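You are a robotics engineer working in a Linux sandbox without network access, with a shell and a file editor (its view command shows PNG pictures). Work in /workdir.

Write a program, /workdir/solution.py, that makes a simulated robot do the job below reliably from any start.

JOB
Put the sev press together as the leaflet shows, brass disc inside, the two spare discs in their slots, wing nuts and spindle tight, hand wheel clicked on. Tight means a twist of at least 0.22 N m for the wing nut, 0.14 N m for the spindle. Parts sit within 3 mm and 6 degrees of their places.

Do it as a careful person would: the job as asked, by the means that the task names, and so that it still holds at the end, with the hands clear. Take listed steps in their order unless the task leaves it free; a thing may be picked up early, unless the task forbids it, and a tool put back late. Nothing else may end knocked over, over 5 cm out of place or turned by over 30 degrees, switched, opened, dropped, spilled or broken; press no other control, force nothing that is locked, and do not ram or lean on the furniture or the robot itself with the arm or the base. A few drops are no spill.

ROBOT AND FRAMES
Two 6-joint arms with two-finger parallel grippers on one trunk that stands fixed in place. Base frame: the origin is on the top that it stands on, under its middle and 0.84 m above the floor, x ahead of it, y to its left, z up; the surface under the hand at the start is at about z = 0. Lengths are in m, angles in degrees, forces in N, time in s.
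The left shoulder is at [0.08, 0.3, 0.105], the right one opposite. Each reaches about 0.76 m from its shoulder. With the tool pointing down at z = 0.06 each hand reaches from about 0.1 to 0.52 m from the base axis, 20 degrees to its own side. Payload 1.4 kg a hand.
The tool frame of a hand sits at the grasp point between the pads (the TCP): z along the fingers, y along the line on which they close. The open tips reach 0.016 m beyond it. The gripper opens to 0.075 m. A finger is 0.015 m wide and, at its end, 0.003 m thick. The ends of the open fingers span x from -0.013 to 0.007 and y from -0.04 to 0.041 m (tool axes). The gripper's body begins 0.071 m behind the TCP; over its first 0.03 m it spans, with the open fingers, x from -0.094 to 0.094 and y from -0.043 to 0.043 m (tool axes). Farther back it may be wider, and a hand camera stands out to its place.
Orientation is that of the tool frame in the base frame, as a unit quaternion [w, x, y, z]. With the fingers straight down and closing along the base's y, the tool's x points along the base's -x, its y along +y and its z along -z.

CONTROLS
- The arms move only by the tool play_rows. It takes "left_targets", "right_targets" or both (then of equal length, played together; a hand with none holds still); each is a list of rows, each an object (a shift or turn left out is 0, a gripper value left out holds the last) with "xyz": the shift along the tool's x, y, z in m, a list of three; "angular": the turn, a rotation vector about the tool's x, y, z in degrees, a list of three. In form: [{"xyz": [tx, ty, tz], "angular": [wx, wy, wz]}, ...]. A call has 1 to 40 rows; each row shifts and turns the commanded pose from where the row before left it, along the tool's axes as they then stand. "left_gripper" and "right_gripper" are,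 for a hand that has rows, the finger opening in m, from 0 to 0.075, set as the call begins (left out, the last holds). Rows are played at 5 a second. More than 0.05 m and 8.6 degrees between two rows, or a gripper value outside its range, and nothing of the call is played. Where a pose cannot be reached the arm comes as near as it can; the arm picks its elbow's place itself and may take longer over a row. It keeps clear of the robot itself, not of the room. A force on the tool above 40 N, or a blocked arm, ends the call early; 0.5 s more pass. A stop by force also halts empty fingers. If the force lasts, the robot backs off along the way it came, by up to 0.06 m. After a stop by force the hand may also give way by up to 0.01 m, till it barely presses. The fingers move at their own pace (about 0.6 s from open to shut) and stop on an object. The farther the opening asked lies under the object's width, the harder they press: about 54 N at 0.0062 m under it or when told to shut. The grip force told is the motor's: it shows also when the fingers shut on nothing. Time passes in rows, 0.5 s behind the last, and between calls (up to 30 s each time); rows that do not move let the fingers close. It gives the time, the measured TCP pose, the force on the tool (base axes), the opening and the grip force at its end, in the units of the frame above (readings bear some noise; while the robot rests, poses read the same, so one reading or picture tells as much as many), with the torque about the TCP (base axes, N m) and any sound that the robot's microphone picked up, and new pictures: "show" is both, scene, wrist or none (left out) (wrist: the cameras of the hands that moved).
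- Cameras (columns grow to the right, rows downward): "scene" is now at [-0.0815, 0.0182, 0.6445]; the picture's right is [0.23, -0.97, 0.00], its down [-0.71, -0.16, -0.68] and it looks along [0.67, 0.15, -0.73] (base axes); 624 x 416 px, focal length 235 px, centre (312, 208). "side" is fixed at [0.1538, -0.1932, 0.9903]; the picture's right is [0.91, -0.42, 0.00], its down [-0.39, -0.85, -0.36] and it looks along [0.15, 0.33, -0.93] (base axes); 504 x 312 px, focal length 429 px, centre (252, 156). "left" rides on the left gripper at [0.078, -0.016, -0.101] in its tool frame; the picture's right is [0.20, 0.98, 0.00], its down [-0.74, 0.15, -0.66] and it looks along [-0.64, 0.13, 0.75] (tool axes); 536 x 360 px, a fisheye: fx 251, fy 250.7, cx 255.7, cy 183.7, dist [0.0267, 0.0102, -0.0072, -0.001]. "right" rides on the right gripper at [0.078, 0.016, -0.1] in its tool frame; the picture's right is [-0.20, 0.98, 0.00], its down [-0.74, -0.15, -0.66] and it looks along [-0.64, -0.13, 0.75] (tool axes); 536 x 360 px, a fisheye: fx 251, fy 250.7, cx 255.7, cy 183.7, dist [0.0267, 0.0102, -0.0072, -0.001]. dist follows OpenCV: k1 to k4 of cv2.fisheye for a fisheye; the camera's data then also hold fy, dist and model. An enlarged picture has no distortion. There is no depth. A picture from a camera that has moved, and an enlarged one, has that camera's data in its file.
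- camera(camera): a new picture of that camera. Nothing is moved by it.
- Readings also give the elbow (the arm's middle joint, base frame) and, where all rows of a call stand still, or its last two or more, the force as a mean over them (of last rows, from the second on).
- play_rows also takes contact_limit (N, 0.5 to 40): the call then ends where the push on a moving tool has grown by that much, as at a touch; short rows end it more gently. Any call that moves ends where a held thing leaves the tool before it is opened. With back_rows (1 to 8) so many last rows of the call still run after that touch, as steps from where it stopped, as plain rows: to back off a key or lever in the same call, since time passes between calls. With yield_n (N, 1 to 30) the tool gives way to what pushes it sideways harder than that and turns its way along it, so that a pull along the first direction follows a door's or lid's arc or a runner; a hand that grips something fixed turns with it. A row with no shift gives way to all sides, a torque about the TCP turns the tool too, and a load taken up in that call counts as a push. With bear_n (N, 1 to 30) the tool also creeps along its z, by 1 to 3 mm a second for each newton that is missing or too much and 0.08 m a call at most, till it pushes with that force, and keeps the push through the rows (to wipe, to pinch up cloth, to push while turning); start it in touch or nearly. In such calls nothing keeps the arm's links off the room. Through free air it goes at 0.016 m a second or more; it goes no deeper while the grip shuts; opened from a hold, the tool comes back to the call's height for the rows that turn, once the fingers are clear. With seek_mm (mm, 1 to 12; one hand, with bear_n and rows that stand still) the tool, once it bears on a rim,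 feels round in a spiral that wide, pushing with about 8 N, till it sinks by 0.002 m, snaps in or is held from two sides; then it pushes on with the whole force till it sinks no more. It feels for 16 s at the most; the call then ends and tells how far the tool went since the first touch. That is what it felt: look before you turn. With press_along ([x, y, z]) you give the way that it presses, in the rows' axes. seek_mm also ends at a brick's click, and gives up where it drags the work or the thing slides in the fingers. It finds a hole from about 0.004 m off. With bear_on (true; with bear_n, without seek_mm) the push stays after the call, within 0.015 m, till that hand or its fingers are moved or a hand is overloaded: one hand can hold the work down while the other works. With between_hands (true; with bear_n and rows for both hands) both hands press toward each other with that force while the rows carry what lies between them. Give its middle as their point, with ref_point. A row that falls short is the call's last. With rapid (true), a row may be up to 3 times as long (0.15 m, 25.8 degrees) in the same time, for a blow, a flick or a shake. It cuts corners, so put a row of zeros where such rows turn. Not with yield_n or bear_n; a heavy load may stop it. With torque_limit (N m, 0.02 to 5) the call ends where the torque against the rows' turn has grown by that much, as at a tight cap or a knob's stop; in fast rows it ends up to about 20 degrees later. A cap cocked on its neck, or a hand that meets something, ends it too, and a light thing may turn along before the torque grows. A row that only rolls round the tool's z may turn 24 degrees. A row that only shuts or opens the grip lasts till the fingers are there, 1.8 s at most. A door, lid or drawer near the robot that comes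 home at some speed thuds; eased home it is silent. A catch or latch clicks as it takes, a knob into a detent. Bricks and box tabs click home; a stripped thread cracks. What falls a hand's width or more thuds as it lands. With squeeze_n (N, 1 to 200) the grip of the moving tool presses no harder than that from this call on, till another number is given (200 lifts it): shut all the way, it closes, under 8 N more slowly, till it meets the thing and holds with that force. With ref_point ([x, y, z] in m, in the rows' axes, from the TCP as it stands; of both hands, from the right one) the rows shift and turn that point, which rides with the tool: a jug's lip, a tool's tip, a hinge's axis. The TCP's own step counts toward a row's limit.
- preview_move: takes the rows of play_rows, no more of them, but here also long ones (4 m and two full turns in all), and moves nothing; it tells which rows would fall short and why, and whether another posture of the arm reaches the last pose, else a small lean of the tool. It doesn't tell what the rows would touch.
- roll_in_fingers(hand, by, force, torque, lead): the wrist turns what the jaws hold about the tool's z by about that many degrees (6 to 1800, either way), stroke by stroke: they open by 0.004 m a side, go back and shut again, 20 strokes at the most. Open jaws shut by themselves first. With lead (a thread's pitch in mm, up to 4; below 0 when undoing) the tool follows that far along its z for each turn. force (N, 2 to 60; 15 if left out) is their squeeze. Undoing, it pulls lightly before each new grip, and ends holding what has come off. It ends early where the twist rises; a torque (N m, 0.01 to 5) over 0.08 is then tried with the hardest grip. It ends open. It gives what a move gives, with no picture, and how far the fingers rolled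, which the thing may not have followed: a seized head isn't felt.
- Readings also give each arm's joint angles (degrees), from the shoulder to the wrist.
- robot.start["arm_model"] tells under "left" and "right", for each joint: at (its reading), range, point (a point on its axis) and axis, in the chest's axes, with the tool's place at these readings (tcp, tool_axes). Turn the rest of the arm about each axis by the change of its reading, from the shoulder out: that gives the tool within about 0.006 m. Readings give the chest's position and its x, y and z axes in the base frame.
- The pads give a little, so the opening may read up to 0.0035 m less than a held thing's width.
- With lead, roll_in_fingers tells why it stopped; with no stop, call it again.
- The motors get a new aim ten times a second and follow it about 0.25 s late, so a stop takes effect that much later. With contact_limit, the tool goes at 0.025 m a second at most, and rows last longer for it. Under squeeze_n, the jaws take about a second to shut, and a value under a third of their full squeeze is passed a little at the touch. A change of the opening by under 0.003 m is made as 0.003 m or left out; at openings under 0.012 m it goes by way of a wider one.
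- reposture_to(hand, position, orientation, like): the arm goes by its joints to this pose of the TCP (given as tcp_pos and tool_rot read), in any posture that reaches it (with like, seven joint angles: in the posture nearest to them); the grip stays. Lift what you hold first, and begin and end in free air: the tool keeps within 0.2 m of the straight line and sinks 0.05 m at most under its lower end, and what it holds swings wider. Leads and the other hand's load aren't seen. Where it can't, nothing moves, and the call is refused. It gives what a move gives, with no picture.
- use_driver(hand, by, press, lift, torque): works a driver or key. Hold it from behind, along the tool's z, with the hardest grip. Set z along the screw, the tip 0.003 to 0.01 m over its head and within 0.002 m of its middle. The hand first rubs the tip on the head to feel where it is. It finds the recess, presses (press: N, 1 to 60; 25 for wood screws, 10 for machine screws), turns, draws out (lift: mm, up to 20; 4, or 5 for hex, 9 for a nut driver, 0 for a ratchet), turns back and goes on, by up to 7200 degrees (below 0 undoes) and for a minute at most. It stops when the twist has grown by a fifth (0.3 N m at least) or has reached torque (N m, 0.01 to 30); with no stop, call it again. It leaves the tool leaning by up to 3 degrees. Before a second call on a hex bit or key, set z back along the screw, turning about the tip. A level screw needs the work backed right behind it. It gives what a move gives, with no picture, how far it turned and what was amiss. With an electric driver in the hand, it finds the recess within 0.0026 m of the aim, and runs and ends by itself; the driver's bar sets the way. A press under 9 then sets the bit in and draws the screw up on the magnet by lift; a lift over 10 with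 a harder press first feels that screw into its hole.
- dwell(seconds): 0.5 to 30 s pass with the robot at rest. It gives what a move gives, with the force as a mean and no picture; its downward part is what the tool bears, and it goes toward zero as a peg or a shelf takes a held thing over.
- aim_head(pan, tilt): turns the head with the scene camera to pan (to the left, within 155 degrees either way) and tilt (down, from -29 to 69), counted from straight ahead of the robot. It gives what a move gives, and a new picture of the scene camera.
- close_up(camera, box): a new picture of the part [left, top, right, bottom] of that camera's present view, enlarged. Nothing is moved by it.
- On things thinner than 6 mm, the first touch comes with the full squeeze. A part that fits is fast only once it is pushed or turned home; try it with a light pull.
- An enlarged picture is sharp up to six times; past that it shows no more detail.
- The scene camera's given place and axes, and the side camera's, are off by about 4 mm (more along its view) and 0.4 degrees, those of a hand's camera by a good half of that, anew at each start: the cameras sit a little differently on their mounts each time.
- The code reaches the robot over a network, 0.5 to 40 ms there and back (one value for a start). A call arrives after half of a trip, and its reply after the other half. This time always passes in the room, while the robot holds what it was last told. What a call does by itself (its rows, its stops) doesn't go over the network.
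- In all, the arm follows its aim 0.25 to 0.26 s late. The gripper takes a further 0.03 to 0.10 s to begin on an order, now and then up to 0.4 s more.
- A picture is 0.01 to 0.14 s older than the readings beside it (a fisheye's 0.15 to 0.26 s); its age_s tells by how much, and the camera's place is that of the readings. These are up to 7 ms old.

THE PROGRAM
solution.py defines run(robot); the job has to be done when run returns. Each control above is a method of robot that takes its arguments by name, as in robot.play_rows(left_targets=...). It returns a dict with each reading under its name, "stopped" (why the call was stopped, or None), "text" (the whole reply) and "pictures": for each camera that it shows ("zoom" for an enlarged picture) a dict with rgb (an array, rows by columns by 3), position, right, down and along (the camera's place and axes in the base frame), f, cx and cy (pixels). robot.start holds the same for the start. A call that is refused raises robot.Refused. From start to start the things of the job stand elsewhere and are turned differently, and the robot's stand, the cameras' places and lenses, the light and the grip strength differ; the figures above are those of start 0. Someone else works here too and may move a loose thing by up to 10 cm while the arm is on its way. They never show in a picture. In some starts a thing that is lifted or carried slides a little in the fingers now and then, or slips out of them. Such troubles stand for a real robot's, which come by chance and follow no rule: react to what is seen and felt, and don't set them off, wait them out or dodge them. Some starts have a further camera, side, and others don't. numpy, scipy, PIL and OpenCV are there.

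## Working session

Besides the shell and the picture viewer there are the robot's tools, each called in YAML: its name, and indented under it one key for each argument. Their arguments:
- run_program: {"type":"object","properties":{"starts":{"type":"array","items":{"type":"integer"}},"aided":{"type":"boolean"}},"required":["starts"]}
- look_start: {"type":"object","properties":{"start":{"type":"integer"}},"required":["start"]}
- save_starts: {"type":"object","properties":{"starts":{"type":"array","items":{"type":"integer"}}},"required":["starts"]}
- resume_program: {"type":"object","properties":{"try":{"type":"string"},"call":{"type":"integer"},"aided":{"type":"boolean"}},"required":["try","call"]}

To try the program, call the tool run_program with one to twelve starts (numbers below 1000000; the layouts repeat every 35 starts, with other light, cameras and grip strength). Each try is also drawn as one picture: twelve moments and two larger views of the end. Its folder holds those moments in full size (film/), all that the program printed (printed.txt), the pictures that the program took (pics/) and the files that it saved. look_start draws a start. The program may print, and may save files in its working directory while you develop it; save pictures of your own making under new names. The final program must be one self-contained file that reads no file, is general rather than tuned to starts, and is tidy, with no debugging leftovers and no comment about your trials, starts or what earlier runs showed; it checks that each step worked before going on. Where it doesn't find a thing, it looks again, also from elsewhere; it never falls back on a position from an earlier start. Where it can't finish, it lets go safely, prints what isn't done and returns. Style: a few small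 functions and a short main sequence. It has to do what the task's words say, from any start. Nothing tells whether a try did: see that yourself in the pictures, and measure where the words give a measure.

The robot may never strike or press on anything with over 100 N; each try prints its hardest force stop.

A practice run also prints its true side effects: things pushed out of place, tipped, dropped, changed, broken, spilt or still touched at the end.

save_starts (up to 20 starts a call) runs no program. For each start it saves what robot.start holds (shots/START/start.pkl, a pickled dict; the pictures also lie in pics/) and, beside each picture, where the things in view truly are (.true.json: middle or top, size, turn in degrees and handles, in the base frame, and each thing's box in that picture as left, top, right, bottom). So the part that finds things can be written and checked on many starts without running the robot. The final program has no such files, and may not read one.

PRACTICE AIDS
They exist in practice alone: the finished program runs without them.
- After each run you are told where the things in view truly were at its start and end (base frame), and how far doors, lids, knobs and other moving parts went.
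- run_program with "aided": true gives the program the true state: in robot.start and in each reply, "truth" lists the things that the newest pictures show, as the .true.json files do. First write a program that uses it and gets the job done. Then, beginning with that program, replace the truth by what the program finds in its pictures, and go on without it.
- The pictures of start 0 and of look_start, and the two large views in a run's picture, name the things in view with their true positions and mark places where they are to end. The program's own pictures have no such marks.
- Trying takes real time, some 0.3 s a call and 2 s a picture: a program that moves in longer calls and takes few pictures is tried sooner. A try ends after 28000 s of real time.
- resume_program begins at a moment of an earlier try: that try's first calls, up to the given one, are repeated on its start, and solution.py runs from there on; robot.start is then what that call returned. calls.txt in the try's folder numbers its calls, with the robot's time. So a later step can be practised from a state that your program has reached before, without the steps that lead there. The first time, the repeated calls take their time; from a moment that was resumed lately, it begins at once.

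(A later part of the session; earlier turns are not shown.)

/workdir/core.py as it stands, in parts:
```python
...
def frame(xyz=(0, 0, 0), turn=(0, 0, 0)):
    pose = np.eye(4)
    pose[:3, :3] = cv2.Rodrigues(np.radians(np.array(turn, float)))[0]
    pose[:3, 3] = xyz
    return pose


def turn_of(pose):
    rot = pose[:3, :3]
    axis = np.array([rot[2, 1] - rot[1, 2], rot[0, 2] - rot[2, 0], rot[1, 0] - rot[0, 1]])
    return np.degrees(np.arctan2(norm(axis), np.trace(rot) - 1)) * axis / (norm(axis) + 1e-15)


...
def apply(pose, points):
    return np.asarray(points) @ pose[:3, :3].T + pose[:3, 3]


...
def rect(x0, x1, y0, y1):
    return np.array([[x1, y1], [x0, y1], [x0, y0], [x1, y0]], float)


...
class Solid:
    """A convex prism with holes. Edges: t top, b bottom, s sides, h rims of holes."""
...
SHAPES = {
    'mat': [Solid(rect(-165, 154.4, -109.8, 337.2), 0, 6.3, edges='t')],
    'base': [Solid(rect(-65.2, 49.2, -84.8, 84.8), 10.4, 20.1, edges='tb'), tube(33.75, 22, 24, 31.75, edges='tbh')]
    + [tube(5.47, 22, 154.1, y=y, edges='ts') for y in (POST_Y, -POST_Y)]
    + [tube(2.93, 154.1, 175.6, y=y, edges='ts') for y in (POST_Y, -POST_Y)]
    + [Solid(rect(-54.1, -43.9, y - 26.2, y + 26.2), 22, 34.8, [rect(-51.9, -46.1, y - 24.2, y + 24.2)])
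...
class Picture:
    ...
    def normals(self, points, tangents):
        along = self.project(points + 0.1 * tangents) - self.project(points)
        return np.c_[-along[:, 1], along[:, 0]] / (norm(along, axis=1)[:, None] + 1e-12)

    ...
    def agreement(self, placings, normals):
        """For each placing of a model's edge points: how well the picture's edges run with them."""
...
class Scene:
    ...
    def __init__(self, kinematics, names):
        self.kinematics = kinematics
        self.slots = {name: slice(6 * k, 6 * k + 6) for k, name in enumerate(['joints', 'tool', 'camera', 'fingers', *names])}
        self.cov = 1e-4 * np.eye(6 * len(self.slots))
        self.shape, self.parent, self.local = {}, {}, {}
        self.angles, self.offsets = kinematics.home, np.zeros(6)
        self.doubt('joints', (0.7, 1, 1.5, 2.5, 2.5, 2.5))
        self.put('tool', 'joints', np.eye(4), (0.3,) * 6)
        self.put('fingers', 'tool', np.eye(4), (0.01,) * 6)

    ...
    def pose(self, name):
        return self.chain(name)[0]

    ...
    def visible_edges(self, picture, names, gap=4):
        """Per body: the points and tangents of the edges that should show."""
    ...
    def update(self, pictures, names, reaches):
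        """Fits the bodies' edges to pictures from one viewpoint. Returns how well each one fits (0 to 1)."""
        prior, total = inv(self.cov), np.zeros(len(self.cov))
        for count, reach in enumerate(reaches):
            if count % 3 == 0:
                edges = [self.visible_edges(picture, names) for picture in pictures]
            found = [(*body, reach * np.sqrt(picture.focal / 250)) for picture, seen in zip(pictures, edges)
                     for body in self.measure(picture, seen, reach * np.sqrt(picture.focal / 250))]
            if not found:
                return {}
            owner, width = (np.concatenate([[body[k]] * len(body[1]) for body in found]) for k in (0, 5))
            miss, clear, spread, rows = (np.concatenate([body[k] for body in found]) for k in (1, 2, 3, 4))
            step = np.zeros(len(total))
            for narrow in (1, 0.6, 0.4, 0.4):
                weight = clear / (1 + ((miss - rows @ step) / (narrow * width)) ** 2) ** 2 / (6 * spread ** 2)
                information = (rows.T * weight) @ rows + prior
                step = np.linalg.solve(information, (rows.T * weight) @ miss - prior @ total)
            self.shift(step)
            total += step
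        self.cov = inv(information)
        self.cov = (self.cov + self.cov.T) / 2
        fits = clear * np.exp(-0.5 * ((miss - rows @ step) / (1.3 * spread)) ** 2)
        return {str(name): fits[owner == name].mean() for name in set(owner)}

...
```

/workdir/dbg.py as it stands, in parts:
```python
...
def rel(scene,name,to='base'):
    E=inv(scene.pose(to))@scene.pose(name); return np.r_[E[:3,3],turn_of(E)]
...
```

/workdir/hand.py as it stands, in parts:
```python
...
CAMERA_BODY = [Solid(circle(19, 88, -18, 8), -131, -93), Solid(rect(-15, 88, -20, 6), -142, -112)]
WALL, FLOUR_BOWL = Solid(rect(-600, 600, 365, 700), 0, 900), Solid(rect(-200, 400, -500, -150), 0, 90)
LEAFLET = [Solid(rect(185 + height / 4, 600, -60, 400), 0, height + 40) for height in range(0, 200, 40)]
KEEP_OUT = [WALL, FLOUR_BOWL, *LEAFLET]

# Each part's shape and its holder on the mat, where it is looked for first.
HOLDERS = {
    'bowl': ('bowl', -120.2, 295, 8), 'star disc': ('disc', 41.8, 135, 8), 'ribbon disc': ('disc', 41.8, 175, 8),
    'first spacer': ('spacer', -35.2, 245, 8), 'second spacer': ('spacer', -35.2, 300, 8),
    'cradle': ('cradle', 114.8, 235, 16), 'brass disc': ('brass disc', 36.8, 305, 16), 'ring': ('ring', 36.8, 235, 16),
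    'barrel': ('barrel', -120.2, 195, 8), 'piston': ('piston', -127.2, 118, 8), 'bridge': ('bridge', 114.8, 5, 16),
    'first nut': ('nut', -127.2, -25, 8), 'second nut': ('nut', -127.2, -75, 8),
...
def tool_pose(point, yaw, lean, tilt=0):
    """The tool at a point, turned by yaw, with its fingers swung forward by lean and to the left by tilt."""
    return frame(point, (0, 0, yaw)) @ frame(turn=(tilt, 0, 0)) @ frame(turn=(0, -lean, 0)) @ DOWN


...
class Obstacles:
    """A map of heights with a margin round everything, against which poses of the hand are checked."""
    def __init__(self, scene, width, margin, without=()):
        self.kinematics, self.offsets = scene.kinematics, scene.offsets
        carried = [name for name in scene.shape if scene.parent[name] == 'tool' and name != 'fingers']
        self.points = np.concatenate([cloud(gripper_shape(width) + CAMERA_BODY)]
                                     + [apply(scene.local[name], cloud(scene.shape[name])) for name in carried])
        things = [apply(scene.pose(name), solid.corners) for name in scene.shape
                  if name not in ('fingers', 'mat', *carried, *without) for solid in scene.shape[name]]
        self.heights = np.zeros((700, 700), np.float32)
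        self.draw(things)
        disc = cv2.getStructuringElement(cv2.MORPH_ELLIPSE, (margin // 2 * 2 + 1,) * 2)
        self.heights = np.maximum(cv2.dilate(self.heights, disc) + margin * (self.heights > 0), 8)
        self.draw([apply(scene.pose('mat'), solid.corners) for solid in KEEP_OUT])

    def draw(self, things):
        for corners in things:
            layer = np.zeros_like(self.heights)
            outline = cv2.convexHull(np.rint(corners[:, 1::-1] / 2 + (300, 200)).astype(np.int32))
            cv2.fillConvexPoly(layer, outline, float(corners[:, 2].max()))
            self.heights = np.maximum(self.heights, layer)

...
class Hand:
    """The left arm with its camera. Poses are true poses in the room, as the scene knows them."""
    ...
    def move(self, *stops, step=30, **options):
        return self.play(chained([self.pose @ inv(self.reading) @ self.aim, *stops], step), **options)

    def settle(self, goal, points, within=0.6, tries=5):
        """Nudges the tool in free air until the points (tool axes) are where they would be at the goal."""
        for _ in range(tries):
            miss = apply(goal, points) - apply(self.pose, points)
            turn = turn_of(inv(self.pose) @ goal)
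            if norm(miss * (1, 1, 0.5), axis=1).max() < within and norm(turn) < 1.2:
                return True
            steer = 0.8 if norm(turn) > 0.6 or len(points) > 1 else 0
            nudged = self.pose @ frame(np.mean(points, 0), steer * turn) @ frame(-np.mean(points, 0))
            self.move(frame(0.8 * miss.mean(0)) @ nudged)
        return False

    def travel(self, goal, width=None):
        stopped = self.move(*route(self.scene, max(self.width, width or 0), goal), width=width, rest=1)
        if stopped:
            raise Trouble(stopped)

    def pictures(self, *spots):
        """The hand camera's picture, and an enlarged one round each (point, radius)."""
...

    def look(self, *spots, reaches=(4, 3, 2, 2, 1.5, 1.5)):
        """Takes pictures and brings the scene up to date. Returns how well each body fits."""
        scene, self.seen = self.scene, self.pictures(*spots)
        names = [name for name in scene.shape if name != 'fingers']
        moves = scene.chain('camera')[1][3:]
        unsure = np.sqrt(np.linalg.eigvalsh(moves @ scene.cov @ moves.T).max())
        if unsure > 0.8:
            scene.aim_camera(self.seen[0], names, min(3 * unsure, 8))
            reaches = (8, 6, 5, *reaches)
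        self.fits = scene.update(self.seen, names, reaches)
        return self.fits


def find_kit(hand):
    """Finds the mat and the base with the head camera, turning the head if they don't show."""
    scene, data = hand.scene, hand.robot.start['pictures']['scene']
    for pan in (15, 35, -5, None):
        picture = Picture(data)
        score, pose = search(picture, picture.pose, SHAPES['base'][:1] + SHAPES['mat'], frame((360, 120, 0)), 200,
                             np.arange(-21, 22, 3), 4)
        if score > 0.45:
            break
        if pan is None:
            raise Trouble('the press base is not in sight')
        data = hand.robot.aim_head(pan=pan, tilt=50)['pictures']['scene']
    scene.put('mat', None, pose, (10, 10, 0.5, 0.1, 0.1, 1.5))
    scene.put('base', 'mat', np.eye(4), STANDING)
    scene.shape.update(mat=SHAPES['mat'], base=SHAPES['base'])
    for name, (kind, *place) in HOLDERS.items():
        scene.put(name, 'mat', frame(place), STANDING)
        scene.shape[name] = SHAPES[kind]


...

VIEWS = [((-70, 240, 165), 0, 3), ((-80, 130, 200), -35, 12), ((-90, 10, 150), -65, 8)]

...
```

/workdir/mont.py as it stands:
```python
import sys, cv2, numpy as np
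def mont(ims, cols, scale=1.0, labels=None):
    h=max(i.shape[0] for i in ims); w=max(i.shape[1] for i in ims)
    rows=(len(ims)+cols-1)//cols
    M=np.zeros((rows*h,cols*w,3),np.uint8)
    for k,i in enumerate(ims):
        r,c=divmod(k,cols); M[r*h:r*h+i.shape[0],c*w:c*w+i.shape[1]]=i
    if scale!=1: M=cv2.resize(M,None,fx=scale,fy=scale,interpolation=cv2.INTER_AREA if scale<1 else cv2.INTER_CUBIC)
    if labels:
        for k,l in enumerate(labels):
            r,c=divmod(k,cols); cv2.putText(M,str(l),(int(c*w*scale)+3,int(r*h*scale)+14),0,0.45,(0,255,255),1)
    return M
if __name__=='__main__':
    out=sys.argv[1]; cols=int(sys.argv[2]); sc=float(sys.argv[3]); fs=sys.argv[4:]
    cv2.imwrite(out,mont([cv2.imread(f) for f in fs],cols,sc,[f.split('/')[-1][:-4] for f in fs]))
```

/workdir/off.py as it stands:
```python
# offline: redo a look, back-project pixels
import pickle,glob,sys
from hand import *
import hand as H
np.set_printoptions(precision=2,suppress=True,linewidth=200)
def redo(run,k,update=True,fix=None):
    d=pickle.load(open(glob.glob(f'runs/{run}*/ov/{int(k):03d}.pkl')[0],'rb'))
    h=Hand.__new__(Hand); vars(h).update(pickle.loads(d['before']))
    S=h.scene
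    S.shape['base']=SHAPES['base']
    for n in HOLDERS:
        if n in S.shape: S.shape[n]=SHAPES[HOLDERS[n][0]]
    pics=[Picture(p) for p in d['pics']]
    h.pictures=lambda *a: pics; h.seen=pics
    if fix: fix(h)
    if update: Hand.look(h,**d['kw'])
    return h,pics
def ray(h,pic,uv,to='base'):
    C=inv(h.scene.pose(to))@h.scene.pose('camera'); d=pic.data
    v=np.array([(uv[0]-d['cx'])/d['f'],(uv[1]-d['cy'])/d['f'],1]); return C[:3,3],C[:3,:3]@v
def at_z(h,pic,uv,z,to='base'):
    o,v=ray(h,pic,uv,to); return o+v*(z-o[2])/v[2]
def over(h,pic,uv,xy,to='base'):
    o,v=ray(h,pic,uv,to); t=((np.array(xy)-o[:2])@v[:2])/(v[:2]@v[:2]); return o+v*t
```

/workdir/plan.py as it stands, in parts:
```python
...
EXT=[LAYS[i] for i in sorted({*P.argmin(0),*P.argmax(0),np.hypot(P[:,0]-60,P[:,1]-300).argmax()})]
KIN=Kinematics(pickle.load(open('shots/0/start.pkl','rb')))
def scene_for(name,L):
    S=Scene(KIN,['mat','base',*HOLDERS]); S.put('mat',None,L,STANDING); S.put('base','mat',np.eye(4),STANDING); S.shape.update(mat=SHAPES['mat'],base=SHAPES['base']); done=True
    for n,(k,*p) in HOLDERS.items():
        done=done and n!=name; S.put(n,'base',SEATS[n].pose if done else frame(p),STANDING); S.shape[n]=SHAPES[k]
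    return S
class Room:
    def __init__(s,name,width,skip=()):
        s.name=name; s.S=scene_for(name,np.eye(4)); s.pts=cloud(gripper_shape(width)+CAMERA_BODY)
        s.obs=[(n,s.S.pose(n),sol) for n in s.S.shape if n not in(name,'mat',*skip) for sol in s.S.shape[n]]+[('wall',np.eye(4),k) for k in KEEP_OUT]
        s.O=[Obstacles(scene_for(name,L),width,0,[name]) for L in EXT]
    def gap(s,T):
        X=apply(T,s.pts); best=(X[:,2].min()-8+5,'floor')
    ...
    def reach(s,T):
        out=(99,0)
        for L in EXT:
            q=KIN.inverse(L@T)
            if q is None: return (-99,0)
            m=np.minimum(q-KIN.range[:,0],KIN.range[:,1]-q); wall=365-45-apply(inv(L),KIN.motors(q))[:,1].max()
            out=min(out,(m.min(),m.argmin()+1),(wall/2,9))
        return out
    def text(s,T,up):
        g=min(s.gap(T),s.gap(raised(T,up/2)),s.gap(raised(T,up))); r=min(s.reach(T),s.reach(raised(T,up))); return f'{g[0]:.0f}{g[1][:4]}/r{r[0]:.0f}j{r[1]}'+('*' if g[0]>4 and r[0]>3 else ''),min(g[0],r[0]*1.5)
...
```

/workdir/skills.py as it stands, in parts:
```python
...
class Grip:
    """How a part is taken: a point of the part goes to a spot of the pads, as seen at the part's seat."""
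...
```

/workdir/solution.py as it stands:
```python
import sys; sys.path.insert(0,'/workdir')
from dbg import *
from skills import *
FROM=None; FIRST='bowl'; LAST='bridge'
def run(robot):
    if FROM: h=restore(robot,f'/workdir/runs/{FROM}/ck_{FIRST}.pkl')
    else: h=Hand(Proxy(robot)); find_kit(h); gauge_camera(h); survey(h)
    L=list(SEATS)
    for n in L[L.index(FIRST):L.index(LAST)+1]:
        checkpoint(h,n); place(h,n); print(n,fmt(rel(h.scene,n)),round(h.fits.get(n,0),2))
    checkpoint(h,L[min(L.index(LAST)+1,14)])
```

```bash
cd /workdir; python - <<'E'
s=open('core.py').read()
s=s.replace('''        """Fits the bodies' edges to pictures from one viewpoint. Returns how well each one fits (0 to 1)."""
        prior, total = inv(self.cov), np.zeros(len(self.cov))
        for count, reach in enumerate(reaches):
            if count % 3 == 0:
                edges = [self.visible_edges(picture, names) for picture in pictures]
''','''        """Fits the bodies' edges to pictures from one viewpoint, the enlarged ones in the last four rounds.

        Returns how well each body fits (0 to 1).
        """
        prior, total, edges = inv(self.cov), np.zeros(len(self.cov)), []
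        for left, reach in enumerate(reaches, -len(reaches)):
            if left % 4 == 0 or not edges:
                edges = [self.visible_edges(picture, names) for picture in (pictures if left >= -4 else pictures[:1])]
''')
s=s.replace("self.shape, self.parent, self.local = {}, {}, {}","self.shape, self.parent, self.local, self.wall = {}, {}, {}, None")
open('core.py','w').write(s)

s=open('hand.py').read()
a=s.index("WALL, FLOUR_BOWL"); b=s.index("# Each part's shape")
s=s[:a]+"""FLOUR_BOWL = [Solid(rect(-200, 400, -500, -150), 0, 90)]
LEAFLET = [Solid(rect(185 + height / 4, 600, -60, 400), 0, height + 40) for height in range(0, 200, 40)]

"""+s[b:]
s=s.replace("""        self.draw([apply(scene.pose('mat'), solid.corners) for solid in KEEP_OUT])
""","""        self.draw([apply(scene.pose('mat'), solid.corners) for solid in FLOUR_BOWL + LEAFLET])
        self.heights[:, int((scene.wall - margin / 2) / 2) + 300:] = 900
""")
a=s.index("    def settle("); b=s.index("    def travel(")
s=s[:a]+'''    def approach(self, goal, points, within=0.6, slack=1.0, tries=7):
        """Comes down on the goal in shrinking steps, steering the points (tool axes) to their places there."""
        middle = np.mean(points, 0)
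        for _ in range(tries):
            miss = apply(goal, points) - apply(self.pose, points)
            step, turn = miss.mean(0), turn_of(inv(self.pose) @ goal)
            if norm(miss[:, :2], axis=1).max() < within and -slack < step[2] < 1 and norm(turn) < 1.2:
                return True
            step *= (0.9, 0.9, 0.6 * (step[2] < 0 or step[2] > 1))
            steer = 0.9 if norm(turn) > 0.6 or len(points) > 1 else 0
            self.move(frame(step) @ self.pose @ frame(middle, steer * turn) @ frame(-middle))
        return False

'''+s[b:]
s=s.replace("reaches=(4, 3, 2, 2, 1.5, 1.5)):","reaches=(5, 4, 3, 2.5, 2, 1.5, 1.5)):").replace("reaches = (8, 6, 5, *reaches)","reaches = (8, 6, *reaches)")
s=s.replace("""    scene.shape.update(mat=SHAPES['mat'], base=SHAPES['base'])
""","""    scene.shape.update(mat=SHAPES['mat'], base=SHAPES['base'])
    scene.wall = apply(pose, SHAPES['mat'][0].corners)[:, 1].max()
""")
a=s.index("VIEWS = [")
s=s[:a]+'''def find_wall(hand):
    """The side wall runs along x beyond the mat. Where its foot doesn't show, it counts as touching the mat."""
    scene, picture = hand.scene, hand.seen[0]
    view, corners = inv(scene.pose('camera')), apply(scene.pose('mat'), SHAPES['mat'][0].corners)
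    along, across = np.arange(-60, 200, 2) + corners[:, 0].min(), np.arange(6, 90) + corners[:, 1].max()
    lines = apply(view, np.stack([*np.meshgrid(along, across), np.zeros((len(across), len(along)))], -1))
    scores = picture.agreement(lines, picture.normals(lines[30], np.tile(view[:3, 0], (len(along), 1))))
    scene.wall = across[scores.argmax()] - 2 if scores.max() > 0.4 else across[0]


VIEWS = [((-70, 240, 165), 0, 3), ((-80, 130, 200), -35, 12), ((-90, 10, 150), -65, 8)]


def survey(hand):
    """Looks over the kit from several sides, which also gauges the arm."""
    hand.look()
    for point, yaw, lean in VIEWS:
        hand.travel(hand.scene.pose('mat') @ tool_pose(point, yaw, lean))
        hand.look()
        if yaw == 0:
            find_wall(hand)
'''
open('hand.py','w').write(s)
s=open('plan.py').read()
s=s.replace("KIN=Kinematics","WALLY=355; KEEP_OUT=FLOUR_BOWL+LEAFLET+[Solid(rect(-600,600,WALLY,700),0,900)]\nKIN=Kinematics").replace("wall=365-45","wall=WALLY-45").replace("        s.O=[Obstacles(scene_for(name,L),width,0,[name]) for L in EXT]\n","")
open('plan.py','w').write(s)
E
cat > t20.py <<'E'
from off import *
import dbg; Hand.look=dbg._look
for run in ('014_start12','014_start9','014_start5','013'):
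    h,p=redo(run,2); find_wall(h); print(run,h.scene.wall)
for run,k,n in (('014_start12',28,'first spacer'),('014_start5',30,'first spacer'),('014_start5',36,'second spacer'),('014_start12',7,'bowl'),('014_start12',8,'bowl')):
    h,p=redo(run,k); print(dbg.rel(h.scene,n),h.fits[n],h.fits.get('base'))
E
python t20.py; cat > t19.py <<'E'
from plan import *
A=Room('second spacer',35)
print(*[f"{y}:"+A.text(frame(HOLDERS['second spacer'][1:])@Grip((0,0,43),y,38,19.7,spot=(0,9)).tool,45)[0] for y in (0,10,20,30,40,50,60,70,80,90,100)])
A=Room('brass disc',63)
for l in (28,35,42,50):
    print('lean',l,'pick',*[f"{y}:"+A.text(frame(HOLDERS['brass disc'][1:])@Grip((0,0,2.2),y,l,51,spot=(2,12)).tool,20)[0] for y in (40,50,60,70,80,90,100,110)])
E
python t19.py
```

```text
014_start12 548.3948873444313
014_start9 447.6133638881852
014_start5 445.79604407581354
013 548.083542943649
[ -1.18 -62.41  22.39  -0.36  -0.71  -0.01] 0.8789584797507858 0.7928318439446627
[ -0.92 -61.46  22.37  -0.5   -0.92  -0.05] 0.7995352545988107 0.7042626868956653
[-0.11 62.05 21.91 -0.18  0.04  0.31] 0.6727787448646 0.493310003588885
[-121.47  296.69    8.92   -0.02   -0.7   138.84] 0.2525668234760782 None
[-3.07 -2.14 47.44  0.2   0.06 -0.23] 0.2963893994787446 0.720321352818075
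0:10wall/r-21j9 10:5wall/r-13j9 20:2wall/r-5j9 30:-2barr/r3j9 40:-1barr/r9j9 50:-1barr/r15j9 60:-0barr/r19j9 70:11wall/r20j9* 80:12spin/r19j4* 90:12spin/r13j4* 100:17wall/r5j6*
lean 28 pick 40:-28wall/r-2j9 50:-27wall/r1j9 60:-23wall/r3j9 70:-17wall/r5j9 80:-10wall/r6j9 90:-0wall/r7j9 100:-10wall/r6j9 110:-17wall/r5j9
lean 35 pick 40:-19wall/r6j9 50:-16wall/r11j9 60:-11wall/r15j9 70:-4wall/r17j9 80:4wall/r19j9* 90:10floo/r19j9* 100:4wall/r11j6* 110:-4wall/r0j6
lean 42 pick 40:-10wall/r15j9 50:-8spin/r21j9 60:-7spin/r24j9 70:7spin/r26j9* 80:10floo/r28j9* 90:10floo/r17j6* 100:10floo/r5j6* 110:9wall/r-6j6
lean 50 pick 40:-2spin/r21j9 50:-9spin/r22j9 60:-9spin/r24j9 70:2floo/r27j9 80:2floo/r24j6 90:2floo/r10j6 100:2floo/r-3j6 110:2floo/r-14j6
```

```bash
cd /workdir; ls; wc -l core.py hand.py skills.py dbg.py solution.py
```

```text
__pycache__
ba.py
col.py
core.py
dbg.py
dev.py
fing.py
fit.py
geo.py
hand.py
kin.py
mont.py
off.py
pics
plan.py
runs
shots
showlog.py
skills.py
solution.py
start0
t1.py
t10.py
t11.py
t12.py
t13.py
t14.py
t15.py
t16.py
t17.py
t18.py
t19.py
t2.py
t20.py
t21.py
t3.py
t4.py
t5.py
t6.py
t7.py
t8.py
t9.py
tmp
vis.py
  447 core.py
  262 hand.py
  174 skills.py
   57 dbg.py
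   11 solution.py
  951 total
```

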